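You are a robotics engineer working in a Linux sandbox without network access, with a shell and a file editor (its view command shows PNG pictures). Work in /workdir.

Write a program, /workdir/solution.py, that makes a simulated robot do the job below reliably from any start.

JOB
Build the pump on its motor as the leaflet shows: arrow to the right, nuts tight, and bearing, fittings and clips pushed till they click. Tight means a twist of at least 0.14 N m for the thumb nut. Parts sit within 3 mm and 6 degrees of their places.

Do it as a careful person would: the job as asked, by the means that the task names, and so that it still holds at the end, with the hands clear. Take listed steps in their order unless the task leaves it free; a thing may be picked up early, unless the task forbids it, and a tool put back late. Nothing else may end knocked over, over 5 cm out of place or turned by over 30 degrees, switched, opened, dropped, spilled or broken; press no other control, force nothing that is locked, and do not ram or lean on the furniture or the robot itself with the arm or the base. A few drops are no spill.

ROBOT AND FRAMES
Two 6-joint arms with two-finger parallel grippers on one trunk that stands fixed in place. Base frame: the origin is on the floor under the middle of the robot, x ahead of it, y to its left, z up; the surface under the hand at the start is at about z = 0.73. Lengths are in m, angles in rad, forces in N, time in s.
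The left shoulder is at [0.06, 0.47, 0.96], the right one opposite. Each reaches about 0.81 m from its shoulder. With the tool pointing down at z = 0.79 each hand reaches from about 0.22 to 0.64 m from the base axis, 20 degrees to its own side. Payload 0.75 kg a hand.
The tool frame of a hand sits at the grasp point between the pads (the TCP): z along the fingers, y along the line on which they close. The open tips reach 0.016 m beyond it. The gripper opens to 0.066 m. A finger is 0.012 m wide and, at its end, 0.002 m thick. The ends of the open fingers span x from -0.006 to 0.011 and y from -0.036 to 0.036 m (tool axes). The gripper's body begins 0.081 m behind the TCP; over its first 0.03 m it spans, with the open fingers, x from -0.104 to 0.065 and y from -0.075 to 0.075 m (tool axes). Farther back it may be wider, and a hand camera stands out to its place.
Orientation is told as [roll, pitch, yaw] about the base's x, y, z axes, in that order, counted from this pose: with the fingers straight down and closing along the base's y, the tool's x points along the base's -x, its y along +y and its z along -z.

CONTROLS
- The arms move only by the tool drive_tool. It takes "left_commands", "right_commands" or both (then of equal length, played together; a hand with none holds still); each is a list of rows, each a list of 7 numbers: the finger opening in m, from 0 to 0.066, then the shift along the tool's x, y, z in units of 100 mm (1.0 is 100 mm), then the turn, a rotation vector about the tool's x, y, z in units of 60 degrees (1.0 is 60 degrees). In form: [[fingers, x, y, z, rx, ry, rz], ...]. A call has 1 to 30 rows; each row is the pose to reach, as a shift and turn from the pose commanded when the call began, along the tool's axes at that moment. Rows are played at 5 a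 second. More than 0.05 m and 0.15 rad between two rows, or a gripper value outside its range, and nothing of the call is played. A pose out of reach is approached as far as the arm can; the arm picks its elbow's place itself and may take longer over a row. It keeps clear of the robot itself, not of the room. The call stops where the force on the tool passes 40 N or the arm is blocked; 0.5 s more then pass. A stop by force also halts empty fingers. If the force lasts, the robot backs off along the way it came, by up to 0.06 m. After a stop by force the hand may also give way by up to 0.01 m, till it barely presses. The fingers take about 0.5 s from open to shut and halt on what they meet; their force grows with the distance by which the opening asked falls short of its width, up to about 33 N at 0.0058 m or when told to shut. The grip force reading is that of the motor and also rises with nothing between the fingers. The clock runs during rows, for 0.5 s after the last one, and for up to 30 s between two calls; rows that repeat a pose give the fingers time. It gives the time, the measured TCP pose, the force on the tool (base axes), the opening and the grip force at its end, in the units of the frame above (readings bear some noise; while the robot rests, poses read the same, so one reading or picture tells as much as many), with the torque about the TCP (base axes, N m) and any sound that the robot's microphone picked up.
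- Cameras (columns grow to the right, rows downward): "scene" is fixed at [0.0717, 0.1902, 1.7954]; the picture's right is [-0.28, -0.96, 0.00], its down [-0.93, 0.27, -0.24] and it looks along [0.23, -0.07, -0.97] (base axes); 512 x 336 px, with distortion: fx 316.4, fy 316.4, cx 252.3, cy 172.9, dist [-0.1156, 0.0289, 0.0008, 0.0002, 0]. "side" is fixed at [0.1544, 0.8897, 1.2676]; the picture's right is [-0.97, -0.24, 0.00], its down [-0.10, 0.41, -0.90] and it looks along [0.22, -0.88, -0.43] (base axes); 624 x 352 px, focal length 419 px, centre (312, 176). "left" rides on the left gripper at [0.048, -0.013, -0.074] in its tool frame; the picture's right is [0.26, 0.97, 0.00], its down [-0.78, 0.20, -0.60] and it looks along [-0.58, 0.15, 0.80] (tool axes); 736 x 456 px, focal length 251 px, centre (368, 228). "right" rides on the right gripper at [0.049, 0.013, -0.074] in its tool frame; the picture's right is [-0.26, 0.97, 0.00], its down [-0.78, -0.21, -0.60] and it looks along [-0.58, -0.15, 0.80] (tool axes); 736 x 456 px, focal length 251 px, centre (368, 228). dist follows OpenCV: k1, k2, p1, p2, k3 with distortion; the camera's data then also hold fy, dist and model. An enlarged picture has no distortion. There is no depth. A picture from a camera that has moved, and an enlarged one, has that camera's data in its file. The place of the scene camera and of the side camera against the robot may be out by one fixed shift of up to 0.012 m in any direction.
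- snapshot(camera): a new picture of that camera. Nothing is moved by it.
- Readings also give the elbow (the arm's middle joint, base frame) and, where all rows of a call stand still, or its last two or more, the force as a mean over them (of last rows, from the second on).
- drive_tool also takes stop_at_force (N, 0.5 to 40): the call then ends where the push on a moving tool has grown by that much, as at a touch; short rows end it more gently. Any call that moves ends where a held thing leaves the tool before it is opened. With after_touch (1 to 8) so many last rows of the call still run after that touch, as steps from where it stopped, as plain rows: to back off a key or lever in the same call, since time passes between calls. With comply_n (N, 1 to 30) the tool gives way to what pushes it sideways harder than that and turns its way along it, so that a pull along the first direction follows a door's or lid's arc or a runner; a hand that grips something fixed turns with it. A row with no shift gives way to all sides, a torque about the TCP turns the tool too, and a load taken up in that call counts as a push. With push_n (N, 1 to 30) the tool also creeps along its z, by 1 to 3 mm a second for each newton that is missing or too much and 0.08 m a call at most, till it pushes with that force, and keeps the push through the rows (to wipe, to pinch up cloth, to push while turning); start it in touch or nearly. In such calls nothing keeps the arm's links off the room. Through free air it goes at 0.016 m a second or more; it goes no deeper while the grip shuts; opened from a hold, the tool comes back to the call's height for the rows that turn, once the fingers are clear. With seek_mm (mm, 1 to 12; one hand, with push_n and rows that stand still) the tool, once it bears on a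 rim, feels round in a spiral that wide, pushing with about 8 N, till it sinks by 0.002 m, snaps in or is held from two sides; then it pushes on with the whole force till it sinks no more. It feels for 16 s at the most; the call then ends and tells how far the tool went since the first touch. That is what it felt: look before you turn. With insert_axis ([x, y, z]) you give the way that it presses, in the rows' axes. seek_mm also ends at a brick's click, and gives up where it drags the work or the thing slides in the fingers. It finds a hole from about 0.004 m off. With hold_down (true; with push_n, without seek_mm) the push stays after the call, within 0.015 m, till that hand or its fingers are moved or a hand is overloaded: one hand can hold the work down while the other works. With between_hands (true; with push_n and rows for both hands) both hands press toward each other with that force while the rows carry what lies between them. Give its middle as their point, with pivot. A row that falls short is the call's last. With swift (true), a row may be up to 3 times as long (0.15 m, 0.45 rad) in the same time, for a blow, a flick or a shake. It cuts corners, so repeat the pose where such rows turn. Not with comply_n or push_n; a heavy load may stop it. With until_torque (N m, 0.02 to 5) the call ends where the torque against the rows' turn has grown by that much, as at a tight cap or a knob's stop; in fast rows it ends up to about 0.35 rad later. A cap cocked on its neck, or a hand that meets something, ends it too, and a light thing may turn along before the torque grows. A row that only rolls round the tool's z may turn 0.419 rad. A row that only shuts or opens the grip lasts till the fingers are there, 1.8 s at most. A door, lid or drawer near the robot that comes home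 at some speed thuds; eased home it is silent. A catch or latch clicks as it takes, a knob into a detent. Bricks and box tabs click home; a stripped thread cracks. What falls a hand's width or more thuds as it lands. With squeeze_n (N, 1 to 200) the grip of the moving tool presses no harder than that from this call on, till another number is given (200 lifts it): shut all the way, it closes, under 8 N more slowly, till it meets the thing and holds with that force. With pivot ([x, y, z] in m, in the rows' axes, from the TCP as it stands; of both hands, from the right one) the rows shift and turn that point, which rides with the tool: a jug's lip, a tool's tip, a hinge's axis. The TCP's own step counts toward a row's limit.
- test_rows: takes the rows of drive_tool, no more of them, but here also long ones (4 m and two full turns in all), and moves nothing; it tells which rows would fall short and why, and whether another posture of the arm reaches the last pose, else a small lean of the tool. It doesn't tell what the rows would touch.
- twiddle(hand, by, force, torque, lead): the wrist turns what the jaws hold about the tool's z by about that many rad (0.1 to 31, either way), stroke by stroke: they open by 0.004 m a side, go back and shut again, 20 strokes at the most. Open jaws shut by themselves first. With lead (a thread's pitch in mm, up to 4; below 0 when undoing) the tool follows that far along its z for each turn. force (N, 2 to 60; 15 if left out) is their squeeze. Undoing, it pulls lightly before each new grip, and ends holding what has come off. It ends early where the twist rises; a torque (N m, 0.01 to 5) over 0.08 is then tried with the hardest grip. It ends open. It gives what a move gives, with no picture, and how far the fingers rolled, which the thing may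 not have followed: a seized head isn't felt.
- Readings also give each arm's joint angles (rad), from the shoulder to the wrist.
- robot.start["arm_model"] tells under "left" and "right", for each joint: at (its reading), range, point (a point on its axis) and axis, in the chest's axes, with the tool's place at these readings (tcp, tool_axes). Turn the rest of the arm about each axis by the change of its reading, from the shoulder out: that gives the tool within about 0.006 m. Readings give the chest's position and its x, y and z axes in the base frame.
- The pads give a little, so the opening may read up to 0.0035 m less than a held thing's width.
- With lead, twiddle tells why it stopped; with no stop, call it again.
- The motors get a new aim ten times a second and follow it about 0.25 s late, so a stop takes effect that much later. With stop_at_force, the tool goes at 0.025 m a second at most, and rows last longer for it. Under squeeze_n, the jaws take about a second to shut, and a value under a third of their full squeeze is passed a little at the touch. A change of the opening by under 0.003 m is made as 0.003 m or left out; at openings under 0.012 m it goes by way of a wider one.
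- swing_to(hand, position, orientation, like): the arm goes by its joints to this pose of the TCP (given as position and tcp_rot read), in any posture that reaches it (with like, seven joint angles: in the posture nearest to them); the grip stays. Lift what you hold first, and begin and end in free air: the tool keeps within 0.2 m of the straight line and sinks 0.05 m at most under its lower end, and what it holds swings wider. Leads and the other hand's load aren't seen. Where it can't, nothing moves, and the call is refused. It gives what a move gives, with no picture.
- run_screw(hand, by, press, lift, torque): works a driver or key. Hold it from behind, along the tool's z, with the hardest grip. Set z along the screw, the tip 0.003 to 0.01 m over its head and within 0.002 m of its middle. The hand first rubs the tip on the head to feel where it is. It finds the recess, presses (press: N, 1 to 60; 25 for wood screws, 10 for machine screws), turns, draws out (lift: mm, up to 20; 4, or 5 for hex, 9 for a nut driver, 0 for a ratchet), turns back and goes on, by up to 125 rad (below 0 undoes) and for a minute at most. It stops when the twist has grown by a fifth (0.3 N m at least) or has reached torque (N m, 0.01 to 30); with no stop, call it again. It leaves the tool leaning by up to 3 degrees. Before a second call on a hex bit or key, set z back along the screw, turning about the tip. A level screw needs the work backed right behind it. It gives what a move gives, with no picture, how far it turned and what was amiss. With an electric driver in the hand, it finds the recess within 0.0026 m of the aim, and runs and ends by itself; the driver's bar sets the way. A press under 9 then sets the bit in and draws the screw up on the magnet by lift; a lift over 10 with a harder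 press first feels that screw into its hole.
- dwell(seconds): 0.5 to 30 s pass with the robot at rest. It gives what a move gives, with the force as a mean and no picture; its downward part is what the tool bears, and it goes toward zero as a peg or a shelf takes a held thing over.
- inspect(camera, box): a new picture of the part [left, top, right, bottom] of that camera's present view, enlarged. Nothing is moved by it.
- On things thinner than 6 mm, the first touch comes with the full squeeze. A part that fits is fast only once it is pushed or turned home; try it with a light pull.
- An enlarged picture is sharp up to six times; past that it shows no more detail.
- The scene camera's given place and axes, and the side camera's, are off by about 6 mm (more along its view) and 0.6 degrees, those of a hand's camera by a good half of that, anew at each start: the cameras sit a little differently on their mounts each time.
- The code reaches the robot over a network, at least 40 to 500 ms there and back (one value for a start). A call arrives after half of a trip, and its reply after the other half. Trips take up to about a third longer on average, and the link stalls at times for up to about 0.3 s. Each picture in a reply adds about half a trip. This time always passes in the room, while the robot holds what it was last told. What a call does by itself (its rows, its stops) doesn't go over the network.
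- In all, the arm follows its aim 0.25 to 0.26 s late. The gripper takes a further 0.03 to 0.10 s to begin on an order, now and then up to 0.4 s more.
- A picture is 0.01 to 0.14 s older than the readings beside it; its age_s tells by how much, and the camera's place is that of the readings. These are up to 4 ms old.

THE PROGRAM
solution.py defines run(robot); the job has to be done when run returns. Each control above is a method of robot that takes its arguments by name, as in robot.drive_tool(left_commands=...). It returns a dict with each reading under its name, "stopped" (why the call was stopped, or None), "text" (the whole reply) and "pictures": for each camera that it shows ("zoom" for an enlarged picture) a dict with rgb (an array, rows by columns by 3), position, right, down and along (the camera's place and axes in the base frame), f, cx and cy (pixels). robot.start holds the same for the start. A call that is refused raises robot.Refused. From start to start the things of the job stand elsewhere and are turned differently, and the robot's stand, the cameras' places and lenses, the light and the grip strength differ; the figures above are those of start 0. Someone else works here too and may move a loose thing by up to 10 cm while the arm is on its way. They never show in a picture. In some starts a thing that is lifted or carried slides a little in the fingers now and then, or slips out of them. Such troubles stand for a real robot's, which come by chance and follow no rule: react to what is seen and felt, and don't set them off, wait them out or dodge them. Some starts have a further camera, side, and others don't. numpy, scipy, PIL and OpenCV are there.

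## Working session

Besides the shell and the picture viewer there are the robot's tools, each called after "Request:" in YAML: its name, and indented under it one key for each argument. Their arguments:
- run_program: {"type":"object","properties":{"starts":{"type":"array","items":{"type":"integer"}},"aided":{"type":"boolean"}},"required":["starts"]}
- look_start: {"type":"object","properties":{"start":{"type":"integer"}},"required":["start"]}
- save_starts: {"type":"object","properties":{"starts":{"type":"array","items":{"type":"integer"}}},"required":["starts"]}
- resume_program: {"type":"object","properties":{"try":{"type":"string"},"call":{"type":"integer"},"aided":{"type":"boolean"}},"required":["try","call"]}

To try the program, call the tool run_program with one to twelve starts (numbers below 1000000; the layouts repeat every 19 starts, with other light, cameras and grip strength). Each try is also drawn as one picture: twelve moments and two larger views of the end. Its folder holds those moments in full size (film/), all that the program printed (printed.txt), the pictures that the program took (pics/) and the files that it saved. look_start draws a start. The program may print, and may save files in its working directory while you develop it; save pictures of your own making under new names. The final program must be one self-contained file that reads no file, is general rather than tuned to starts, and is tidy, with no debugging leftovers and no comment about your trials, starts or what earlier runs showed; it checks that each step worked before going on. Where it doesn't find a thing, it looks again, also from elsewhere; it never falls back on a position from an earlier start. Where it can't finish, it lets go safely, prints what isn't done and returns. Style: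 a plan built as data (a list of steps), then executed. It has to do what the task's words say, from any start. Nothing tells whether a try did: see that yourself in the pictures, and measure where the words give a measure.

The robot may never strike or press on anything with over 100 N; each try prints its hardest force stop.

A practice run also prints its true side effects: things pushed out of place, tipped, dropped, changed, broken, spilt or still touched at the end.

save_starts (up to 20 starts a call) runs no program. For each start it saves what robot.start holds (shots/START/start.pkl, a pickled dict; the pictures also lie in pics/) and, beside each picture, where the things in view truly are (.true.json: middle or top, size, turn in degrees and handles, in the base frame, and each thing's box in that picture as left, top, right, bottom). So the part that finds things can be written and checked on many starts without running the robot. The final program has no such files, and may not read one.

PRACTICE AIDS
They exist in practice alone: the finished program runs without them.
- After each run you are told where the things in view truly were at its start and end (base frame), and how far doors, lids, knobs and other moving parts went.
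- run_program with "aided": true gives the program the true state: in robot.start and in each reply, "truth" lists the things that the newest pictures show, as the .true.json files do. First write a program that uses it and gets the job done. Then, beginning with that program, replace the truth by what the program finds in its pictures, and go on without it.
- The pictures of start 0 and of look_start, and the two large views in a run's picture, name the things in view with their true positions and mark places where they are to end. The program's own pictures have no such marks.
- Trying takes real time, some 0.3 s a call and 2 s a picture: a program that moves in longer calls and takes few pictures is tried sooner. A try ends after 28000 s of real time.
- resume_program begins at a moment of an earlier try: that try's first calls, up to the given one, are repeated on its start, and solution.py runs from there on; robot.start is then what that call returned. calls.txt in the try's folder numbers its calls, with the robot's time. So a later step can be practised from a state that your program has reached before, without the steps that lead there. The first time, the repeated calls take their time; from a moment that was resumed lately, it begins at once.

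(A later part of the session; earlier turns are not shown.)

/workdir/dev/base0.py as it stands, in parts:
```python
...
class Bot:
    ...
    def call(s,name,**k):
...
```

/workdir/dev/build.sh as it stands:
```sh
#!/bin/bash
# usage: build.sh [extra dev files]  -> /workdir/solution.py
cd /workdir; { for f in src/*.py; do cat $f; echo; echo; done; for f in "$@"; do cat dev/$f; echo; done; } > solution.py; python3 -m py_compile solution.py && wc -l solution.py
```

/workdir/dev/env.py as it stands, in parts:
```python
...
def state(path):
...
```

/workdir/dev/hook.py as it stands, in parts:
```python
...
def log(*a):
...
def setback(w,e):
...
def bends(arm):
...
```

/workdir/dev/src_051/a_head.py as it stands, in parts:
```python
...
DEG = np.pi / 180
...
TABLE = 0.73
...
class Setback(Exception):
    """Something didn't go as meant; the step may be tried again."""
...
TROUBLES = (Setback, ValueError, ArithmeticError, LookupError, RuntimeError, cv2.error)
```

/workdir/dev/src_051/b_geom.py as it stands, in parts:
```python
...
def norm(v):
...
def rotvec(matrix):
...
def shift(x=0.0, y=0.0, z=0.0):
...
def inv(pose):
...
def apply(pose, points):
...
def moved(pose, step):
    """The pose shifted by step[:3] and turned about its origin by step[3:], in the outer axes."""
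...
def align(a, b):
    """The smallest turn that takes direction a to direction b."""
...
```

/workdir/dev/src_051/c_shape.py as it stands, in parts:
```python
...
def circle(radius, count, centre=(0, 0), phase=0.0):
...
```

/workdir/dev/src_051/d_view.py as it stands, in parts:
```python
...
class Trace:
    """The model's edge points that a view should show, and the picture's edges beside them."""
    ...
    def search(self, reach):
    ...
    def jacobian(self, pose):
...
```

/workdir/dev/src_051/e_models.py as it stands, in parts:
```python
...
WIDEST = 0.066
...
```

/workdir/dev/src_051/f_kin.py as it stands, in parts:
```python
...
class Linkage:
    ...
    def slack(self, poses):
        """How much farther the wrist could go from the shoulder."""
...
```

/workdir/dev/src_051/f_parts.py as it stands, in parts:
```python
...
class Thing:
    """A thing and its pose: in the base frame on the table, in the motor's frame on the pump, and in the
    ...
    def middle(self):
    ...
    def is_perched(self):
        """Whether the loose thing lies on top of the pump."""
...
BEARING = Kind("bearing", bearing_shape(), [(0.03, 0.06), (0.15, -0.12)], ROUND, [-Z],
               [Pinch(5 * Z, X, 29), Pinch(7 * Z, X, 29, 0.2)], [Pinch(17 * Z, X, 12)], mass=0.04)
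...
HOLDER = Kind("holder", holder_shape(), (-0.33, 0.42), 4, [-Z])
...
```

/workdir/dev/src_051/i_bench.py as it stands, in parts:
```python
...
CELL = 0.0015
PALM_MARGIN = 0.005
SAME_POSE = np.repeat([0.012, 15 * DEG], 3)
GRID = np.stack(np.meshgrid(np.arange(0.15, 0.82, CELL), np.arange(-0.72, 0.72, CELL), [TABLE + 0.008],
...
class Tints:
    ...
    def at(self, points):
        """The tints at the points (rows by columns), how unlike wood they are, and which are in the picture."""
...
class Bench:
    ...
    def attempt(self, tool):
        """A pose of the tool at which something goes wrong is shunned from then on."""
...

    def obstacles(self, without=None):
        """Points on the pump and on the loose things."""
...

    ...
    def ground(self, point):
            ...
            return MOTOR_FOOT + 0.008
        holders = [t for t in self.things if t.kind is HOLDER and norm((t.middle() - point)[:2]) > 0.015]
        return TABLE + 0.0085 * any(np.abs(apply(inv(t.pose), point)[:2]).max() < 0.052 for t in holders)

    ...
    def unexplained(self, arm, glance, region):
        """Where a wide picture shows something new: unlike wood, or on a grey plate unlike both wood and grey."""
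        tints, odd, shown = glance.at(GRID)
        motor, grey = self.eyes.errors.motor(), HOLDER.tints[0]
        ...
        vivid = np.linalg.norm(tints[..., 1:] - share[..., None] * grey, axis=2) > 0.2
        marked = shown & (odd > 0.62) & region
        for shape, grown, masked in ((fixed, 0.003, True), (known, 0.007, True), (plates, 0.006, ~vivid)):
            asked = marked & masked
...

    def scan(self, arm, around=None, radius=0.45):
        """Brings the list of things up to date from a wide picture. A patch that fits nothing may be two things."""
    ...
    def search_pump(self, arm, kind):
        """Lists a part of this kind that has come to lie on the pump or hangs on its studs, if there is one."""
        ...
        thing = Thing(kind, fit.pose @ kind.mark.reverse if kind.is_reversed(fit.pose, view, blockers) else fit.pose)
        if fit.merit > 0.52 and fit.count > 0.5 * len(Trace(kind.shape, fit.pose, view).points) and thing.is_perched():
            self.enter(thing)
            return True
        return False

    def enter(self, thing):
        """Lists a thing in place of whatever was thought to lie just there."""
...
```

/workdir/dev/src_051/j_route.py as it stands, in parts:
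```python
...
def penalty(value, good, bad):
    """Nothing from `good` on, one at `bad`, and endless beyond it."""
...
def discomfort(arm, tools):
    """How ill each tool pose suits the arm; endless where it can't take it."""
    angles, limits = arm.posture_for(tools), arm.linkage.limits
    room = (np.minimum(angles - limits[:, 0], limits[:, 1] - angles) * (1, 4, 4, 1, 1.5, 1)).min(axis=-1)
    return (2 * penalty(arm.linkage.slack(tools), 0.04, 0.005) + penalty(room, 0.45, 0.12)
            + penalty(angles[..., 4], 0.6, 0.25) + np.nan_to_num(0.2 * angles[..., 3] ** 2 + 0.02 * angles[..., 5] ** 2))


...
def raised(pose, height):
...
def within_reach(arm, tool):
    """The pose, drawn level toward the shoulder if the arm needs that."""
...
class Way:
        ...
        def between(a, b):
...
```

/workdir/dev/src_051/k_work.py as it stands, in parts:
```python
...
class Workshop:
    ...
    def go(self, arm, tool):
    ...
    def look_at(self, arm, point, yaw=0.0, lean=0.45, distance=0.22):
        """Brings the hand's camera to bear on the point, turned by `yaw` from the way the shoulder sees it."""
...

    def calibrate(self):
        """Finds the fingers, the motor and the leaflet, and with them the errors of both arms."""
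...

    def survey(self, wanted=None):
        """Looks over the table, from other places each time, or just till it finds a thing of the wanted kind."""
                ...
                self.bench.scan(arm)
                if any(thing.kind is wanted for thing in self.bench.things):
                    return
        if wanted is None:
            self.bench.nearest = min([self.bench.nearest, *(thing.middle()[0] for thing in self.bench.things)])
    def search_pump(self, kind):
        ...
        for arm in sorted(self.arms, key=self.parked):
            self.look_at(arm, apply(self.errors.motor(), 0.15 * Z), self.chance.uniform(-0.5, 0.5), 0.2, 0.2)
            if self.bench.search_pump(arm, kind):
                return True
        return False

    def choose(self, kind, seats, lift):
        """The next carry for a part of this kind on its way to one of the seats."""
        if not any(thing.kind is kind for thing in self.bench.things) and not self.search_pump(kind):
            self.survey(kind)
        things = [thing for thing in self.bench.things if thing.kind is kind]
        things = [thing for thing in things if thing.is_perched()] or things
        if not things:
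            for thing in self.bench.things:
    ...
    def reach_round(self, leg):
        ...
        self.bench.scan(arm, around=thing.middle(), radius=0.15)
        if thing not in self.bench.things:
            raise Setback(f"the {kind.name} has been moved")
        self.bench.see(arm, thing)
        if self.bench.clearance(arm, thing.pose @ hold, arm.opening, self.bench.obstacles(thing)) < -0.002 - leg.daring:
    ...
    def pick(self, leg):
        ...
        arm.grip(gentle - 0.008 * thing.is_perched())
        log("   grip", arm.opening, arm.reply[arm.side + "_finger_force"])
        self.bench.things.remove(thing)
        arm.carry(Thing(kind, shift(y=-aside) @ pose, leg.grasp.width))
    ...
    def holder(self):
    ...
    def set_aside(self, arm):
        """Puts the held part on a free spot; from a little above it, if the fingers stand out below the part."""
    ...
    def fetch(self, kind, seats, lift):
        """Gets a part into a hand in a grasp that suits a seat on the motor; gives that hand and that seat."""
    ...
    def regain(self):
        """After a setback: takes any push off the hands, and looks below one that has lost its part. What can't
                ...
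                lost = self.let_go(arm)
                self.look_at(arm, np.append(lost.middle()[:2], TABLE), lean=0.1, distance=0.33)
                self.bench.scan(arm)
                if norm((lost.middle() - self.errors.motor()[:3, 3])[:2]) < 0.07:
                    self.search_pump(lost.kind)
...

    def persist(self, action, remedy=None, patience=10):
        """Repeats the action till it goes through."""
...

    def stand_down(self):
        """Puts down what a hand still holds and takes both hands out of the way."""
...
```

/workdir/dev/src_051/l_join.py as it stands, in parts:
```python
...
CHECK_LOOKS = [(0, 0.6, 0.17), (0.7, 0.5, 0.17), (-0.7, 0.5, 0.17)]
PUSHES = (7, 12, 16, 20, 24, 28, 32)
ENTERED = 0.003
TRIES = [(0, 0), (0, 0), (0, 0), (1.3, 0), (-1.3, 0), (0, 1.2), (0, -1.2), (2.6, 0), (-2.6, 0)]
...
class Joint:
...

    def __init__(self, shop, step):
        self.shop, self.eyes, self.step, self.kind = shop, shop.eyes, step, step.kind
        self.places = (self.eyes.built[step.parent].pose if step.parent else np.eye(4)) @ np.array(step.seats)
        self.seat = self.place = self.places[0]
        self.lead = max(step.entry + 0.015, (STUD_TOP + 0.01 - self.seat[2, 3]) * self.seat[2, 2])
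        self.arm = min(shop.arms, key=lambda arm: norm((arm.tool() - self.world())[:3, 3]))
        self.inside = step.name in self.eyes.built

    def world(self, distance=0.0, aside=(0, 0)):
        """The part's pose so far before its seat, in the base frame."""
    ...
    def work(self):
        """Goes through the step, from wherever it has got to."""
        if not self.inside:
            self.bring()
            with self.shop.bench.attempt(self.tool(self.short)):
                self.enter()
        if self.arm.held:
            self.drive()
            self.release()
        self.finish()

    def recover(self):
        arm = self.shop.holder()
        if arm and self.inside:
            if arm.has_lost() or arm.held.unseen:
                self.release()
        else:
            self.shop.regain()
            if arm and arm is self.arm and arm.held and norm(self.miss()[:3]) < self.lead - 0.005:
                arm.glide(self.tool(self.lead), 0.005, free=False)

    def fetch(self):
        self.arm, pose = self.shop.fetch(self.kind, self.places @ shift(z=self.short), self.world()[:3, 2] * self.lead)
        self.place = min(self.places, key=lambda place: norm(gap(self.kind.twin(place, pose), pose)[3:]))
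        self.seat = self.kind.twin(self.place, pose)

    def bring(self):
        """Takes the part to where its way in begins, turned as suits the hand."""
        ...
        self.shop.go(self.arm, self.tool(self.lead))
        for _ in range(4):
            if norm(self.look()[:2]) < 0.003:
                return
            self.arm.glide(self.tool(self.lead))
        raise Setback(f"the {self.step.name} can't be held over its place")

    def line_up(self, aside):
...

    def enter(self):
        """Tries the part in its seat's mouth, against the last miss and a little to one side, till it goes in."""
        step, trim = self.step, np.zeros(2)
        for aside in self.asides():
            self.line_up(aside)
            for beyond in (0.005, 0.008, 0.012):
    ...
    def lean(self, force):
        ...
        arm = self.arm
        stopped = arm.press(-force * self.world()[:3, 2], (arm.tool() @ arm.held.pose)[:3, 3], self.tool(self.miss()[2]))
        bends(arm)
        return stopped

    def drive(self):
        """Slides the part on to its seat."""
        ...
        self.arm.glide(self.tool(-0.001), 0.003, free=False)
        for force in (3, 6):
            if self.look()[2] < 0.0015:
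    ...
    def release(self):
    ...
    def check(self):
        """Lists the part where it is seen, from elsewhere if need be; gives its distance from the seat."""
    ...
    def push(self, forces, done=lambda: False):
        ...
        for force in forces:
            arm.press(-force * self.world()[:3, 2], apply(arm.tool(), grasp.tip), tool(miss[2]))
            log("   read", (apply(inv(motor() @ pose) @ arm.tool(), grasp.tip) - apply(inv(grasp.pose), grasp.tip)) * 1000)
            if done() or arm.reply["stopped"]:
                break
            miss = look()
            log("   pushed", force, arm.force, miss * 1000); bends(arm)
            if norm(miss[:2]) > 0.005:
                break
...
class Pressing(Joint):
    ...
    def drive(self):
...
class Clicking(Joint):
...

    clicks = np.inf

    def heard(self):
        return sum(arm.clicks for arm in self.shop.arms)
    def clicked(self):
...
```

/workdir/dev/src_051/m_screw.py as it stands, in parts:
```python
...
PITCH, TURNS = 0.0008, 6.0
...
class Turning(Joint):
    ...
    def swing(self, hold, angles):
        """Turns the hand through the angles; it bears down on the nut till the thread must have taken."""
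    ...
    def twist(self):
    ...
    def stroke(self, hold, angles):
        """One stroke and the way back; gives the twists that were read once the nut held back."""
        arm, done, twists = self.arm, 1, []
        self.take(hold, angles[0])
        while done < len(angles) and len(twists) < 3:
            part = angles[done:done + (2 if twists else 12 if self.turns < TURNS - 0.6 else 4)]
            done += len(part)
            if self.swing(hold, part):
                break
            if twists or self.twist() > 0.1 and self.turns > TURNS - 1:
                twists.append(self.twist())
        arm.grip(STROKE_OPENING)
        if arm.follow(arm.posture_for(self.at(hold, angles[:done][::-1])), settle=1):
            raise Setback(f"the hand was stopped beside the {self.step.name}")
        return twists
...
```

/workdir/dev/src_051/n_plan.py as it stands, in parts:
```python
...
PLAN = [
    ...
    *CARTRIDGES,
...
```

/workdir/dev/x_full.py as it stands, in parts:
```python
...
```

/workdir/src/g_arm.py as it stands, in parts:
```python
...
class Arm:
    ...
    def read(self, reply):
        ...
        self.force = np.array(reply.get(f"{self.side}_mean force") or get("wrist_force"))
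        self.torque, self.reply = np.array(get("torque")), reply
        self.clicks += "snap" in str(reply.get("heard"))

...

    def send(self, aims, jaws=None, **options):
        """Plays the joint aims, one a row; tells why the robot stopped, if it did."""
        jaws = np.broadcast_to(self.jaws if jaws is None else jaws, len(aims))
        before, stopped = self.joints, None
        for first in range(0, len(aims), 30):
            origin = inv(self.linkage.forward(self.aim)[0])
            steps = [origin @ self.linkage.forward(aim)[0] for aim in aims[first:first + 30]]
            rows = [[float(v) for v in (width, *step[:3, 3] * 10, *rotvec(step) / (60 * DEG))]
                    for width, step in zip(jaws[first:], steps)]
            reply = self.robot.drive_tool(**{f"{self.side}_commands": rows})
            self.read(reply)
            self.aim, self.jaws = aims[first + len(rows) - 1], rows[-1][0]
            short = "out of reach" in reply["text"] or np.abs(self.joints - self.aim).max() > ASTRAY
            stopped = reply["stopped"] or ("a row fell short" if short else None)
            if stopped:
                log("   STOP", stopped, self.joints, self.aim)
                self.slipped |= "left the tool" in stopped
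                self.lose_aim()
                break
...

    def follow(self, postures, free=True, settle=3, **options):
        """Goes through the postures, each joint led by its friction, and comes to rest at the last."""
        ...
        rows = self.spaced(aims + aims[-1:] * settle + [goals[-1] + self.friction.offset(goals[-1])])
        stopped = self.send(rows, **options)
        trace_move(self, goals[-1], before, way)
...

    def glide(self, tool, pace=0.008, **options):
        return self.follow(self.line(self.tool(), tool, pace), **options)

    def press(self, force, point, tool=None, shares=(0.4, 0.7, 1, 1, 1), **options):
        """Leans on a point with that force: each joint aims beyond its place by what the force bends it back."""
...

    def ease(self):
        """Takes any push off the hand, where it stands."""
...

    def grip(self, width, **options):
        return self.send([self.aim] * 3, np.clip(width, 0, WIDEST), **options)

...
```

```bash
cd /workdir; python3 - <<'E'
from dev.ed import *
f='src/g_arm.py'
sub(f,"def send(self, aims, jaws=None, **options):","def send(self, aims, jaws=None):")
sub(f,"""        jaws = np.broadcast_to(self.jaws if jaws is None else jaws, len(aims))
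        before, stopped = self.joints, None
""","""        before, stopped = self.joints, None
        self.jaws = self.jaws if jaws is None else jaws
""")
sub(f,"""            rows = [[float(v) for v in (width, *step[:3, 3] * 10, *rotvec(step) / (60 * DEG))]
                    for width, step in zip(jaws[first:], steps)]
""","""            rows = [[float(v) for v in (self.jaws, *step[:3, 3] * 10, *rotvec(step) / (60 * DEG))] for step in steps]
""")
sub(f,"self.aim, self.jaws = aims[first + len(rows) - 1], rows[-1][0]","self.aim = aims[first + len(rows) - 1]")
sub(f,"        self.torque, self.reply = np.array(get(\"torque\")), reply\n","        self.torque = np.array(get(\"torque\"))\n")
sub(f,"settle=3, **options):","settle=3):")
sub(f,"self.send(rows, **options)","self.send(rows)")
sub(f,"""    def glide(self, tool, pace=0.008, **options):
        return self.follow(self.line(self.tool(), tool, pace), **options)
""","""    def glide(self, tool, pace=0.008, free=True):
        return self.follow(self.line(self.tool(), tool, pace), free)
""")
between(f,"    def press(","    def ease",'''    def press(self, force, point, tool, stir=0.0):
        """Leans on a point with that force, a share of which may circle sideways, and eases off again so that a
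        click falls within the call. Each joint aims beyond its place by what the force bends it back."""
        posture = self.posture_for(tool)
        if np.isnan(posture).any():
            raise Setback("out of reach")
        forces = np.outer(PUSH_SHARES, force)
        if stir:
            sideways = circle(stir * norm(force), 8) @ align(Z, force)[:, :2].T
            forces = np.insert(forces, 4, force + np.tile(sideways, (2, 1)), axis=0)
        loads = np.hstack([forces, np.cross(point - self.tool_at(posture)[:3, 3], forces)])
        rest = posture - self.errors.joints(self.side)
        return self.send(self.spaced([rest + bend + self.friction.offset(rest, np.clip(bend / 0.003, -1, 1))
                                      for bend in loads @ self.linkage.jacobian(posture) / STIFFNESS]))

''')
sub(f,"""    def grip(self, width, **options):
        return self.send([self.aim] * 3, np.clip(width, 0, WIDEST), **options)""","""    def grip(self, width):
        self.send([self.aim] * 3, np.clip(width, 0, WIDEST))""")

f='src/j_route.py'
sub(f,"""    angles, limits = arm.posture_for(tools), arm.linkage.limits
    room = (np.minimum(angles - limits[:, 0], limits[:, 1] - angles) * (1, 4, 4, 1, 1.5, 1)).min(axis=-1)
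    return (2 * penalty(arm.linkage.slack(tools), 0.04, 0.005) + penalty(room, 0.45, 0.12)
""","""    angles, (low, high) = arm.posture_for(tools), arm.limits()
    room = (np.minimum(angles - low, high - angles) / END_ROOM).min(axis=-1)
    return (2 * penalty(arm.linkage.slack(tools), 0.04, 0.005) + penalty(room, 4.5, 1.2)
""")

f='src/k_work.py'
sub(f,'''        log("   grip", arm.opening, arm.reply[arm.side + "_finger_force"])\n''','''        log("   grip", arm.opening)\n''')
sub(f,'''    def calibrate(self):''','''    def look_round(self, arm, point):
        """Scans the table round the point from above."""
        arm.grip(WIDEST)
        self.look_at(arm, np.append(point[:2], TABLE), lean=0.1, distance=0.33)
        self.bench.scan(arm)

    def calibrate(self):''')
sub(f,'''                if any(thing.kind is wanted for thing in self.bench.things):
                    return
''','''                if self.bench.of_kind(wanted):
                    return
''')
sub(f,'''        if not any(thing.kind is kind for thing in self.bench.things) and not self.search_pump(kind):
            self.survey(kind)
        things = [thing for thing in self.bench.things if thing.kind is kind]
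        things = [thing for thing in things if thing.is_perched()] or things
''','''        for search in (self.survey, self.search_pump):
            if not self.bench.of_kind(kind):
                search(kind)
        things = [thing for thing in self.bench.of_kind(kind) if thing.is_perched()] or self.bench.of_kind(kind)
''')
sub(f,'''            self.look_at(arm, apply(self.errors.motor(), 0.15 * Z), self.chance.uniform(-0.5, 0.5), 0.2, 0.2)
            if self.bench.search_pump(arm, kind):
                return True
        return False
''','''            self.look_at(arm, apply(self.errors.motor(), 0.15 * Z), self.chance.uniform(-0.5, 0.5), 0.2, 0.2)
            if self.bench.search_pump(arm, kind):
                return
''')
sub(f,'''        if thing not in self.bench.things:
            raise Setback''','''        if thing not in self.bench.things:
            self.look_round(arm, thing.middle())
            raise Setback''')
sub(f,'''                self.look_at(arm, np.append(lost.middle()[:2], TABLE), lean=0.1, distance=0.33)
                self.bench.scan(arm)
''','''                self.look_round(arm, lost.middle())
''')
between(f,"    def persist(","    def stand_down",'''    def trouble_with(self, action):
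        """Runs the action; gives the trouble that it met, if any."""
        try:
            action()
        except (*TROUBLES, self.robot.Refused) as trouble:
            setback(self, trouble)
            return trouble
        return None

    def persist(self, action, remedy=None, patience=10):
        """Repeats the action, with the remedy after each setback, till it goes through."""
        while trouble := self.trouble_with(action):
            self.trouble_with(remedy or self.regain)
            patience -= getattr(trouble, "weight", 1)
            if patience <= 0:
                raise Setback(str(trouble))

''')

f='src/i_bench.py'
sub(f,'''    def obstacles(self, without=None):''','''    def of_kind(self, kind):
        return [thing for thing in self.things if thing.kind is kind]

    def obstacles(self, without=None):''')
sub(f,'''        holders = [t for t in self.things if t.kind is HOLDER and norm((t.middle() - point)[:2]) > 0.015]''',
'''        holders = [t for t in self.of_kind(HOLDER) if norm((t.middle() - point)[:2]) > 0.015]''')
sub(f,'''PALM_MARGIN = 0.005
''','''SHADED_ROWS = 50
PALM_MARGIN = 0.005
''')
sub(f,'''        """Where a wide picture shows something new: unlike wood, or on a grey plate unlike both wood and grey."""
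''','''        """Where a wide picture shows something new: unlike wood, on a grey plate unlike both wood and grey, and
        in the robot's shadow at the table's near edge unlike the rest of that shadow."""
''')
sub(f,'''        marked = shown & (odd > 0.62) & region
''','''        marked, shaded = shown & (odd > 0.62) & region, tints[:SHADED_ROWS]
        shadow = np.median([np.roll(shaded, cells, axis=1) for cells in (-90, -70, -50, 50, 70, 90)], axis=0)
        marked[:SHADED_ROWS] &= np.linalg.norm((shaded - shadow) / (0.5, 0.1, 0.15), axis=2) > 0.7
''')
sub(f,'''        if fit.merit > 0.52 and fit.count > 0.5 * len(Trace(kind.shape, fit.pose, view).points) and thing.is_perched():
            self.enter(thing)
            return True
        return False
''','''        fitted = any(norm(apply(eyes.errors.motor(), part.middle()) - thing.middle()) < 0.8 * kind.radius
                     for part in eyes.built.values() if part.kind is kind)
        whole = fit.count > 0.5 * len(Trace(kind.shape, fit.pose, view).points)
        if fit.merit > 0.52 and whole and thing.is_perched() and not fitted:
            self.enter(thing)
        return thing in self.things
''')

f='src/l_join.py'
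sub(f,"PUSHES = (7, 12, 16, 20, 24, 28, 32)\n","PUSHES, STIR = (7, 12, 16, 20, 24, 28, 32), 0.4\n")
sub(f,'''        self.inside = step.name in self.eyes.built
''','''        self.inside, self.withdrawals = step.name in self.eyes.built, 0
''')
between(f,'''        if not self.inside:
            self.bring()''','''        if self.arm.held:
            self.drive()''','''        if not self.inside:
            self.fetch()
            self.shop.go(self.arm, self.tool(self.lead))
            with self.shop.bench.attempt(self.tool(self.short)):
                self.hover()
                self.enter()
''')
between(f,"    def recover(self):","    def fetch(self):",'''    def recover(self):
        """Lets go of a part that has entered its seat or sticks there. Any other is drawn back, and every second
        time put down to be taken anew."""
        if not self.inside:
            self.shop.regain()
        self.arm = arm = self.shop.holder() or self.arm
        if arm.held and not self.inside and norm(self.miss()[:3]) < self.lead + 0.01:
            back = moved(arm.tool(), self.world()[:3, 2] * (self.lead - self.miss()[2]))
            self.inside = bool(arm.glide(within_reach(arm, back), 0.005, free=False)) and self.miss()[2] < self.lead / 2
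            self.withdrawals += 1
            if not self.inside and self.withdrawals % 2 == 0:
                self.shop.set_aside(arm)
        if arm.held and self.inside:
            self.release()

''')
between(f,"    def bring(self):","        for _ in range(4):\n            if norm(self.look()",'''    def hover(self):
        """Holds the part where its way in begins."""
''')
sub(f,"""        stopped = arm.press(-force * self.world()[:3, 2], (arm.tool() @ arm.held.pose)[:3, 3], self.tool(self.miss()[2]))
        bends(arm)
        return stopped
""","""        return arm.press(-force * self.world()[:3, 2], (arm.tool() @ arm.held.pose)[:3, 3], self.tool(self.miss()[2]),
                         STIR * self.kind.is_plate)
""")
sub(f,"for force in (3, 6):","for force in (4, 8, 10):")
sub(f,'''            arm.press(-force * self.world()[:3, 2], apply(arm.tool(), grasp.tip), tool(miss[2]))
            log("   read", (apply(inv(motor() @ pose) @ arm.tool(), grasp.tip) - apply(inv(grasp.pose), grasp.tip)) * 1000)
            if done() or arm.reply["stopped"]:
                break
            miss = look()
            log("   pushed", force, arm.force, miss * 1000); bends(arm)
''','''            if arm.press(-force * self.world()[:3, 2], apply(arm.tool(), grasp.tip), tool(miss[2]),
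                         STIR * self.kind.is_plate) or done():
                break
            miss = look()
            log("   pushed", force, miss * 1000)
''')
sub(f,'''    clicks = np.inf

    def heard''','''    def __init__(self, shop, step):
        super().__init__(shop, step)
        self.clicks = self.heard()

    def heard''')
sub(f,'''    def enter(self):
        self.clicks = self.heard()
        super().enter()

''','')
sub(f,"""            self.look()

    def finish(self):
        self.check()
        if not self.clicked():""","""            log("   leant", force)
            self.look()

    def finish(self):
        self.check()
        if not self.clicked():""")

f='src/m_screw.py'
sub(f,'''        arm, done, twists = self.arm, 1, []
''','''        arm, done, twists, stopped = self.arm, 1, [], None
''')
sub(f,'''        while done < len(angles) and len(twists) < 3:''','''        while done < len(angles) and len(twists) < 3 and not stopped:''')
sub(f,'''            if self.swing(hold, part):
                break
            if twists or self.twist() > 0.1 and self.turns > TURNS - 1:
''','''            stopped = self.swing(hold, part)
            if not stopped and (twists or self.twist() > 0.1 and self.turns > TURNS - 1):
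''')
sub(f,'''        if arm.follow(arm.posture_for(self.at(hold, angles[:done][::-1])), settle=1):
''','''        if stopped:
            arm.glide(raised(arm.tool(), 0.02))
        if arm.follow(arm.posture_for(self.at(hold, angles[:done][::-1], -0.02 * bool(stopped))), settle=1):
''')
E
sed -i 's/^\(            extra=\[x for x in r.*\)$/\1\n            for l in r.get("text","").split("\\n"):\n                if "out of reach" in l: log("   ROBOT SHORT",l)/' dev/hook.py; grep -n "SHORT" dev/hook.py; dev/build.sh hook.py x_a.py x_full.py
python3 - <<'E'
exec(open('/workdir/dev/env.py').read())
w=state('/workdir/runs/051_start20/state_survey.pkl')
t=Thing(BEARING,shift(.194,.088,TABLE)); w.bench.things.append(t)
t0=time.time(); leg=w.choose(BEARING,w.errors.motor()@np.array(PLAN[0].seats),.05*Z); print(time.time()-t0, leg.pick)
E
```

```text
32:                if "out of reach" in l: log("   ROBOT SHORT",l)
2532 solution.py
LEG bearing left 38 True 2.83 [194.  88. 737.] 0.0
2.563791513442993 [[ 0.793 -0.    -0.609  0.202]
 [-0.    -1.     0.     0.088]
 [-0.609  0.    -0.793  0.751]
 [ 0.     0.     0.     1.   ]]
```

```bash
cd /workdir; python3 - <<'E'
from dev.ed import *
sub('src/k_work.py','''        arm.grip(WIDEST)
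        self.look_at(arm, np.append(point[:2], TABLE), lean=0.1, distance=0.33)
''','''        self.look_at(arm, np.append(point[:2], TABLE), lean=0.1, distance=0.33)
        arm.grip(WIDEST)
''')
E
dev/build.sh hook.py x_a.py x_full.py
```

```text
2532 solution.py
```

Request:
run_program:
  starts: [20,23,24,29,35,37,33,38]
  aided: true

```text
start 20: the program ran to its end; ended at 2393 s after 1274 calls; force stops 0; side effects: none; picture: runs/055_start20/film.png
truly, at the start (base frame, m): bearing housing middle [0.434, 0.031, 0.741], turned -17.0 degrees; pump diaphragm middle [0.464, 0.152, 0.735], turned -12.0 degrees; valve plate middle [0.564, 0.182, 0.736], turned -2.0 degrees; valve cartridge middle [0.392, 0.136, 0.736], turned 79.0 degrees; valve cartridge middle [0.501, -0.02, 0.739], turned -156.0 degrees; valve cartridge middle [0.532, 0.083, 0.739], turned -114.0 degrees; valve cartridge middle [0.285, -0.061, 0.739], turned -119.0 degrees; pump cover middle [0.296, 0.026, 0.745], turned 119.0 degrees; drive bearing middle [0.194, 0.088, 0.737], turned -93.0 degrees; thumb nut middle [0.388, -0.226, 0.737], turned -54.0 degrees; thumb nut middle [0.53, -0.204, 0.737], turned -176.0 degrees; thumb nut middle [0.479, -0.282, 0.737], turned -39.0 degrees; port fitting middle [0.465, 0.268, 0.742], turned 57.0 degrees; port clip middle [0.562, -0.321, 0.737], turned 16.0 degrees; port fitting middle [0.32, -0.326, 0.742], turned 79.0 degrees; port clip middle [0.414, -0.462, 0.737], turned 134.0 degrees
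truly, at the end (base frame, m): bearing housing middle [0.411, -0.1, 0.833], turned 0.0 degrees; pump diaphragm middle [0.411, -0.1, 0.842], turned 0.0 degrees; valve plate middle [0.41, -0.099, 0.854], turned 0.0 degrees; valve cartridge middle [0.394, -0.099, 0.861], turned 124.0 degrees; valve cartridge middle [0.41, -0.084, 0.861], turned -173.0 degrees; valve cartridge middle [0.41, -0.115, 0.861], turned 46.0 degrees; valve cartridge middle [0.425, -0.099, 0.861], turned -112.0 degrees; pump cover middle [0.409, -0.101, 0.875], turned -90.0 degrees; thumb nut middle [0.388, -0.078, 0.897], turned 51.0 degrees; thumb nut middle [0.432, -0.122, 0.897], turned 117.0 degrees; thumb nut middle [0.432, -0.078, 0.897], turned -25.0 degrees; thumb nut middle [0.388, -0.122, 0.897], turned -157.0 degrees; port fitting middle [0.409, -0.044, 0.874], turned 180.0 degrees; port clip middle [0.409, -0.061, 0.882], turned -89.0 degrees; port fitting middle [0.409, -0.158, 0.874], turned 0.0 degrees; port clip middle [0.409, -0.141, 0.882], turned 90.0 degrees

start 23: the program ran to its end; ended at 2984 s after 1838 calls; force stops 1, the hardest at 46 N; side effects: none; picture: runs/055_start23/film.png
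truly, at the start (base frame, m): bearing housing middle [0.342, -0.119, 0.741], turned 2.0 degrees; pump diaphragm middle [0.64, 0.094, 0.735], turned 116.0 degrees; valve plate middle [0.312, 0.301, 0.736], turned -9.0 degrees; valve cartridge middle [0.329, 0.112, 0.739], turned 136.0 degrees; valve cartridge middle [0.441, 0.159, 0.739], turned -33.0 degrees; valve cartridge middle [0.429, 0.127, 0.739], turned 125.0 degrees; valve cartridge middle [0.524, 0.309, 0.739], turned -94.0 degrees; pump cover middle [0.354, -0.006, 0.745], turned 90.0 degrees; drive bearing middle [0.419, 0.035, 0.737], turned 3.0 degrees; thumb nut middle [0.555, -0.116, 0.737], turned -78.0 degrees; thumb nut middle [0.473, -0.258, 0.737], turned -101.0 degrees; thumb nut middle [0.468, -0.112, 0.737], turned -173.0 degrees; thumb nut middle [0.6, -0.127, 0.737], turned -61.0 degrees; port fitting middle [0.385, 0.41, 0.742], turned 109.0 degrees; port clip middle [0.534, -0.193, 0.737], turned 86.0 degrees; port fitting middle [0.42, -0.183, 0.742], turned 119.0 degrees
truly, at the end (base frame, m): bearing housing middle [0.511, 0.001, 0.833], turned -90.0 degrees; pump diaphragm middle [0.509, 0.0, 0.842], turned -180.0 degrees; valve plate middle [0.511, -0.001, 0.854], turned 180.0 degrees; valve cartridge middle [0.527, -0.001, 0.861], turned 58.0 degrees; valve cartridge middle [0.495, -0.001, 0.862], turned 53.0 degrees; valve cartridge middle [0.511, 0.015, 0.861], turned -103.0 degrees; valve cartridge middle [0.511, -0.017, 0.861], turned -178.0 degrees; pump cover middle [0.511, 0.0, 0.875], turned -90.0 degrees; drive bearing middle [0.51, 0.0, 0.829], turned 59.0 degrees; thumb nut middle [0.488, -0.022, 0.897], turned -81.0 degrees; thumb nut middle [0.532, -0.022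, 0.897], turned 86.0 degrees; thumb nut middle [0.488, 0.022, 0.897], turned 158.0 degrees; thumb nut middle [0.532, 0.022, 0.897], turned -53.0 degrees; port fitting middle [0.51, -0.057, 0.874], turned 0.0 degrees; port clip middle [0.511, 0.04, 0.882], turned -91.0 degrees; port fitting middle [0.511, 0.058, 0.874], turned 2.0 degrees

start 24: the program ran to its end; ended at 3006 s after 1531 calls; force stops 0; side effects: none; picture: runs/055_start24/film.png
truly, at the start (base frame, m): bearing housing middle [0.285, 0.38, 0.741], turned -14.0 degrees; pump diaphragm middle [0.314, 0.044, 0.735], turned 166.0 degrees; valve plate middle [0.607, 0.133, 0.736], turned -86.0 degrees; valve cartridge middle [0.468, 0.347, 0.739], turned 52.0 degrees; valve cartridge middle [0.497, 0.143, 0.739], turned -22.0 degrees; valve cartridge middle [0.343, 0.212, 0.739], turned -1.0 degrees; valve cartridge middle [0.428, 0.421, 0.739], turned 10.0 degrees; pump cover middle [0.561, 0.048, 0.745], turned -13.0 degrees; drive bearing middle [0.289, 0.119, 0.737], turned 114.0 degrees; thumb nut middle [0.287, -0.124, 0.737], turned -166.0 degrees; thumb nut middle [0.292, -0.32, 0.737], turned 64.0 degrees; thumb nut middle [0.339, -0.136, 0.737], turned -6.0 degrees; thumb nut middle [0.294, -0.171, 0.737], turned 174.0 degrees; port fitting middle [0.415, 0.349, 0.742], turned 95.0 degrees; port clip middle [0.389, -0.25, 0.737], turned -134.0 degrees; port fitting middle [0.39, -0.323, 0.742], turned 70.0 degrees
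truly, at the end (base frame, m): bearing housing middle [0.461, -0.051, 0.833], turned 0.0 degrees; pump diaphragm middle [0.459, -0.05, 0.842], turned 90.0 degrees; valve plate middle [0.461, -0.05, 0.854], turned 180.0 degrees; pump cover middle [0.461, -0.05, 0.875], turned -91.0 degrees; drive bearing middle [0.46, -0.05, 0.829], turned -92.0 degrees; thumb nut middle [0.438, -0.072, 0.897], turned -123.0 degrees; thumb nut middle [0.482, -0.072, 0.897], turned 42.0 degrees; thumb nut middle [0.482, -0.028, 0.897], turned -51.0 degrees; thumb nut middle [0.438, -0.028, 0.897], turned -175.0 degrees; port fitting middle [0.461, 0.007, 0.874], turned 179.0 degrees; port clip middle [0.461, -0.01, 0.882], turned -90.0 degrees; port fitting middle [0.46, -0.107, 0.874], turned -1.0 degrees; port clip middle [0.46, -0.09, 0.882], turned -90.0 degrees; pump parts board middle [0.399, 0.19, 0.737], turned -102.0 degrees

start 29: the program ran to its end; ended at 2283 s after 1296 calls; force stops 0; side effects: none; picture: runs/055_start29/film.png
truly, at the start (base frame, m): bearing housing middle [0.274, -0.134, 0.741], turned 130.0 degrees; pump diaphragm middle [0.229, 0.002, 0.735], turned 109.0 degrees; valve plate middle [0.252, 0.141, 0.736], turned -171.0 degrees; valve cartridge middle [0.332, -0.036, 0.739], turned 115.0 degrees; valve cartridge middle [0.372, 0.173, 0.748], turned -128.0 degrees; valve cartridge middle [0.325, 0.248, 0.739], turned -153.0 degrees; valve cartridge middle [0.437, 0.018, 0.739], turned -16.0 degrees; pump cover middle [0.249, -0.469, 0.745], turned 113.0 degrees; drive bearing middle [0.35, 0.051, 0.737], turned -155.0 degrees; thumb nut middle [0.326, -0.25, 0.737], turned 81.0 degrees; thumb nut middle [0.357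, -0.198, 0.737], turned -82.0 degrees; thumb nut middle [0.525, -0.197, 0.737], turned 83.0 degrees; thumb nut middle [0.281, -0.27, 0.737], turned 79.0 degrees; port fitting middle [0.488, 0.339, 0.742], turned 125.0 degrees; port clip middle [0.344, -0.341, 0.737], turned -20.0 degrees; port fitting middle [0.337, -0.412, 0.742], turned 80.0 degrees
truly, at the end (base frame, m): bearing housing middle [0.411, -0.1, 0.833], turned 90.0 degrees; pump diaphragm middle [0.41, -0.101, 0.842], turned 0.0 degrees; valve plate middle [0.41, -0.1, 0.854], turned -89.0 degrees; valve cartridge middle [0.425, -0.1, 0.861], turned -165.0 degrees; valve cartridge middle [0.409, -0.117, 0.861], turned -176.0 degrees; valve cartridge middle [0.393, -0.101, 0.861], turned -73.0 degrees; valve cartridge middle [0.41, -0.084, 0.861], turned -26.0 degrees; pump cover middle [0.41, -0.099, 0.875], turned -90.0 degrees; drive bearing middle [0.41, -0.1, 0.829], turned -56.0 degrees; thumb nut middle [0.388, -0.078, 0.897], turned 169.0 degrees; thumb nut middle [0.388, -0.122, 0.897], turned 25.0 degrees; thumb nut middle [0.432, -0.078, 0.897], turned -136.0 degrees; thumb nut middle [0.432, -0.122, 0.897], turned 157.0 degrees; port fitting middle [0.411, -0.042, 0.874], turned 180.0 degrees; port clip middle [0.41, -0.139, 0.882], turned -90.0 degrees; port fitting middle [0.41, -0.157, 0.874], turned 0.0 degrees

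start 35: the program ran to its end; ended at 2260 s after 1229 calls; force stops 0; side effects: none; picture: runs/055_start35/film.png
truly, at the start (base frame, m): bearing housing middle [0.263, -0.192, 0.741], turned 71.0 degrees; pump diaphragm middle [0.554, -0.069, 0.735], turned 20.0 degrees; valve plate middle [0.456, 0.103, 0.736], turned -26.0 degrees; valve cartridge middle [0.239, -0.025, 0.739], turned 85.0 degrees; valve cartridge middle [0.315, 0.063, 0.739], turned -177.0 degrees; valve cartridge middle [0.285, -0.028, 0.739], turned 27.0 degrees; valve cartridge middle [0.419, -0.045, 0.749], turned -116.0 degrees; pump cover middle [0.502, -0.27, 0.745], turned -114.0 degrees; drive bearing middle [0.229, 0.113, 0.737], turned 173.0 degrees; thumb nut middle [0.284, -0.078, 0.737], turned 173.0 degrees; thumb nut middle [0.352, -0.214, 0.737], turned 75.0 degrees; thumb nut middle [0.419, -0.228, 0.737], turned -148.0 degrees; thumb nut middle [0.397, -0.305, 0.737], turned -162.0 degrees; port fitting middle [0.347, 0.321, 0.742], turned 99.0 degrees; port clip middle [0.344, -0.417, 0.737], turned 18.0 degrees; port fitting middle [0.304, -0.285, 0.742], turned 112.0 degrees
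truly, at the end (base frame, m): bearing housing middle [0.409, -0.1, 0.833], turned 0.0 degrees; pump diaphragm middle [0.409, -0.1, 0.842], turned 90.0 degrees; valve plate middle [0.411, -0.101, 0.854], turned 0.0 degrees; valve cartridge middle [0.41, -0.117, 0.861], turned -41.0 degrees; valve cartridge middle [0.427, -0.101, 0.861], turned -138.0 degrees; valve cartridge middle [0.41, -0.085, 0.862], turned -69.0 degrees; valve cartridge middle [0.394, -0.101, 0.861], turned -101.0 degrees; pump cover middle [0.411, -0.1, 0.875], turned -90.0 degrees; drive bearing middle [0.41, -0.1, 0.829], turned -58.0 degrees; thumb nut middle [0.432, -0.078, 0.897], turned -24.0 degrees; thumb nut middle [0.388, -0.078, 0.897], turned -174.0 degrees; thumb nut middle [0.388, -0.122, 0.897], turned 49.0 degrees; thumb nut middle [0.432, -0.122, 0.897], turned -57.0 degrees; port fitting middle [0.411, -0.043, 0.874], turned 180.0 degrees; port clip middle [0.411, -0.14, 0.882], turned -89.0 degrees; port fitting middle [0.411, -0.157, 0.874], turned 0.0 degrees

start 37: the program ran to its end; ended at 2115 s after 1187 calls; force stops 0; side effects: none; picture: runs/055_start37/film.png
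truly, at the start (base frame, m): bearing housing middle [0.248, 0.319, 0.741], turned -86.0 degrees; pump diaphragm middle [0.255, 0.008, 0.735], turned 161.0 degrees; valve plate middle [0.541, 0.284, 0.736], turned 135.0 degrees; valve cartridge middle [0.276, 0.155, 0.739], turned -161.0 degrees; valve cartridge middle [0.428, 0.265, 0.739], turned -166.0 degrees; valve cartridge middle [0.459, 0.244, 0.739], turned -35.0 degrees; valve cartridge middle [0.432, -0.189, 0.739], turned 121.0 degrees; pump cover middle [0.572, -0.054, 0.745], turned 31.0 degrees; drive bearing middle [0.333, 0.023, 0.737], turned 112.0 degrees; thumb nut middle [0.401, -0.282, 0.737], turned 154.0 degrees; thumb nut middle [0.445, -0.246, 0.737], turned -180.0 degrees; thumb nut middle [0.563, -0.126, 0.737], turned -24.0 degrees; thumb nut middle [0.338, -0.257, 0.737], turned -103.0 degrees; port fitting middle [0.426, 0.342, 0.742], turned 78.0 degrees; port clip middle [0.488, -0.351, 0.747], turned -93.0 degrees; port fitting middle [0.305, -0.338, 0.742], turned 98.0 degrees
truly, at the end (base frame, m): bearing housing middle [0.409, -0.1, 0.833], turned 0.0 degrees; pump diaphragm middle [0.409, -0.101, 0.842], turned 90.0 degrees; valve plate middle [0.409, -0.1, 0.854], turned 0.0 degrees; valve cartridge middle [0.393, -0.1, 0.861], turned 27.0 degrees; valve cartridge middle [0.409, -0.116, 0.861], turned -69.0 degrees; valve cartridge middle [0.425, -0.1, 0.861], turned -179.0 degrees; pump cover middle [0.41, -0.1, 0.875], turned -90.0 degrees; drive bearing middle [0.41, -0.1, 0.829], turned 33.0 degrees; thumb nut middle [0.388, -0.078, 0.897], turned -83.0 degrees; thumb nut middle [0.388, -0.122, 0.897], turned -33.0 degrees; thumb nut middle [0.432, -0.078, 0.897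], turned 120.0 degrees; thumb nut middle [0.432, -0.122, 0.897], turned -5.0 degrees; port fitting middle [0.409, -0.042, 0.874], turned -180.0 degrees; port clip middle [0.41, -0.14, 0.882], turned -89.0 degrees; port fitting middle [0.41, -0.157, 0.874], turned 0.0 degrees; port clip middle [0.409, -0.059, 0.882], turned -89.0 degrees

start 33: the program ran to its end; ended at 2326 s after 1229 calls; force stops 0; side effects: none; picture: runs/055_start33/film.png
truly, at the start (base frame, m): bearing housing middle [0.304, 0.292, 0.741], turned 95.0 degrees; pump diaphragm middle [0.48, 0.481, 0.735], turned 15.0 degrees; valve plate middle [0.243, 0.58, 0.736], turned 82.0 degrees; valve cartridge middle [0.369, 0.295, 0.739], turned -27.0 degrees; valve cartridge middle [0.225, 0.369, 0.739], turned 4.0 degrees; valve cartridge middle [0.32, 0.218, 0.739], turned 101.0 degrees; valve cartridge middle [0.327, 0.141, 0.739], turned -161.0 degrees; pump cover middle [0.557, 0.021, 0.745], turned -175.0 degrees; drive bearing middle [0.232, 0.484, 0.737], turned -19.0 degrees; thumb nut middle [0.273, 0.124, 0.737], turned -36.0 degrees; thumb nut middle [0.245, -0.003, 0.737], turned 169.0 degrees; thumb nut middle [0.391, 0.104, 0.737], turned 130.0 degrees; thumb nut middle [0.442, 0.09, 0.737], turned 34.0 degrees; port fitting middle [0.353, 0.62, 0.742], turned 88.0 degrees; port clip middle [0.445, 0.027, 0.737], turned 93.0 degrees; port fitting middle [0.395, -0.123, 0.742], turned 92.0 degrees
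truly, at the end (base frame, m): bearing housing middle [0.411, 0.199, 0.833], turned 0.0 degrees; pump diaphragm middle [0.409, 0.2, 0.842], turned 0.0 degrees; valve plate middle [0.411, 0.2, 0.854], turned -90.0 degrees; valve cartridge middle [0.411, 0.216, 0.862], turned 71.0 degrees; valve cartridge middle [0.395, 0.2, 0.861], turned 77.0 degrees; valve cartridge middle [0.41, 0.184, 0.861], turned 67.0 degrees; valve cartridge middle [0.427, 0.2, 0.861], turned 105.0 degrees; pump cover middle [0.41, 0.2, 0.875], turned -90.0 degrees; drive bearing middle [0.41, 0.2, 0.829], turned -152.0 degrees; thumb nut middle [0.432, 0.178, 0.897], turned -151.0 degrees; thumb nut middle [0.432, 0.222, 0.897], turned 77.0 degrees; thumb nut middle [0.388, 0.178, 0.897], turned -131.0 degrees; thumb nut middle [0.388, 0.222, 0.897], turned 102.0 degrees; port fitting middle [0.409, 0.142, 0.874], turned 0.0 degrees; port clip middle [0.41, 0.24, 0.882], turned 90.0 degrees; port fitting middle [0.41, 0.257, 0.874], turned 0.0 degrees

start 38: the program ran to its end; ended at 4728 s after 2413 calls; force stops 0; side effects: none; picture: runs/055_start38/film.png
truly, at the start (base frame, m): bearing housing middle [0.259, 0.318, 0.741], turned -129.0 degrees; pump diaphragm middle [0.614, 0.382, 0.735], turned 68.0 degrees; valve plate middle [0.376, 0.145, 0.736], turned -18.0 degrees; valve cartridge middle [0.248, 0.166, 0.739], turned -177.0 degrees; valve cartridge middle [0.295, 0.192, 0.739], turned 119.0 degrees; valve cartridge middle [0.541, 0.153, 0.739], turned 93.0 degrees; valve cartridge middle [0.386, -0.007, 0.736], turned -105.0 degrees; pump cover middle [0.27, -0.081, 0.745], turned -123.0 degrees; drive bearing middle [0.349, -0.015, 0.737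], turned 174.0 degrees; thumb nut middle [0.363, -0.102, 0.737], turned 104.0 degrees; thumb nut middle [0.344, -0.186, 0.737], turned 27.0 degrees; thumb nut middle [0.477, -0.168, 0.737], turned -171.0 degrees; thumb nut middle [0.41, -0.11, 0.737], turned 145.0 degrees; port fitting middle [0.505, 0.257, 0.742], turned 76.0 degrees; port clip middle [0.561, -0.21, 0.737], turned 168.0 degrees; port fitting middle [0.311, -0.244, 0.742], turned 54.0 degrees
truly, at the end (base frame, m): bearing housing middle [0.461, -0.001, 0.833], turned -90.0 degrees; pump diaphragm middle [0.46, 0.0, 0.842], turned 0.0 degrees; valve plate middle [0.46, 0.0, 0.854], turned 0.0 degrees; valve cartridge middle [0.461, -0.016, 0.861], turned -87.0 degrees; valve cartridge middle [0.46, 0.017, 0.862], turned -94.0 degrees; valve cartridge middle [0.477, 0.0, 0.861], turned 95.0 degrees; valve cartridge middle [0.445, 0.001, 0.862], turned -11.0 degrees; pump cover middle [0.46, 0.001, 0.875], turned -90.0 degrees; drive bearing middle [0.46, 0.0, 0.829], turned -117.0 degrees; thumb nut middle [0.482, -0.022, 0.897], turned 131.0 degrees; thumb nut middle [0.438, 0.022, 0.897], turned -26.0 degrees; thumb nut middle [0.482, 0.022, 0.897], turned 143.0 degrees; thumb nut middle [0.438, -0.022, 0.897], turned -104.0 degrees; port fitting middle [0.46, 0.058, 0.874], turned 0.0 degrees; port clip middle [0.297, 0.0, 0.747], turned 59.0 degrees; port fitting middle [0.46, -0.057, 0.874], turned 0.0 degrees
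```

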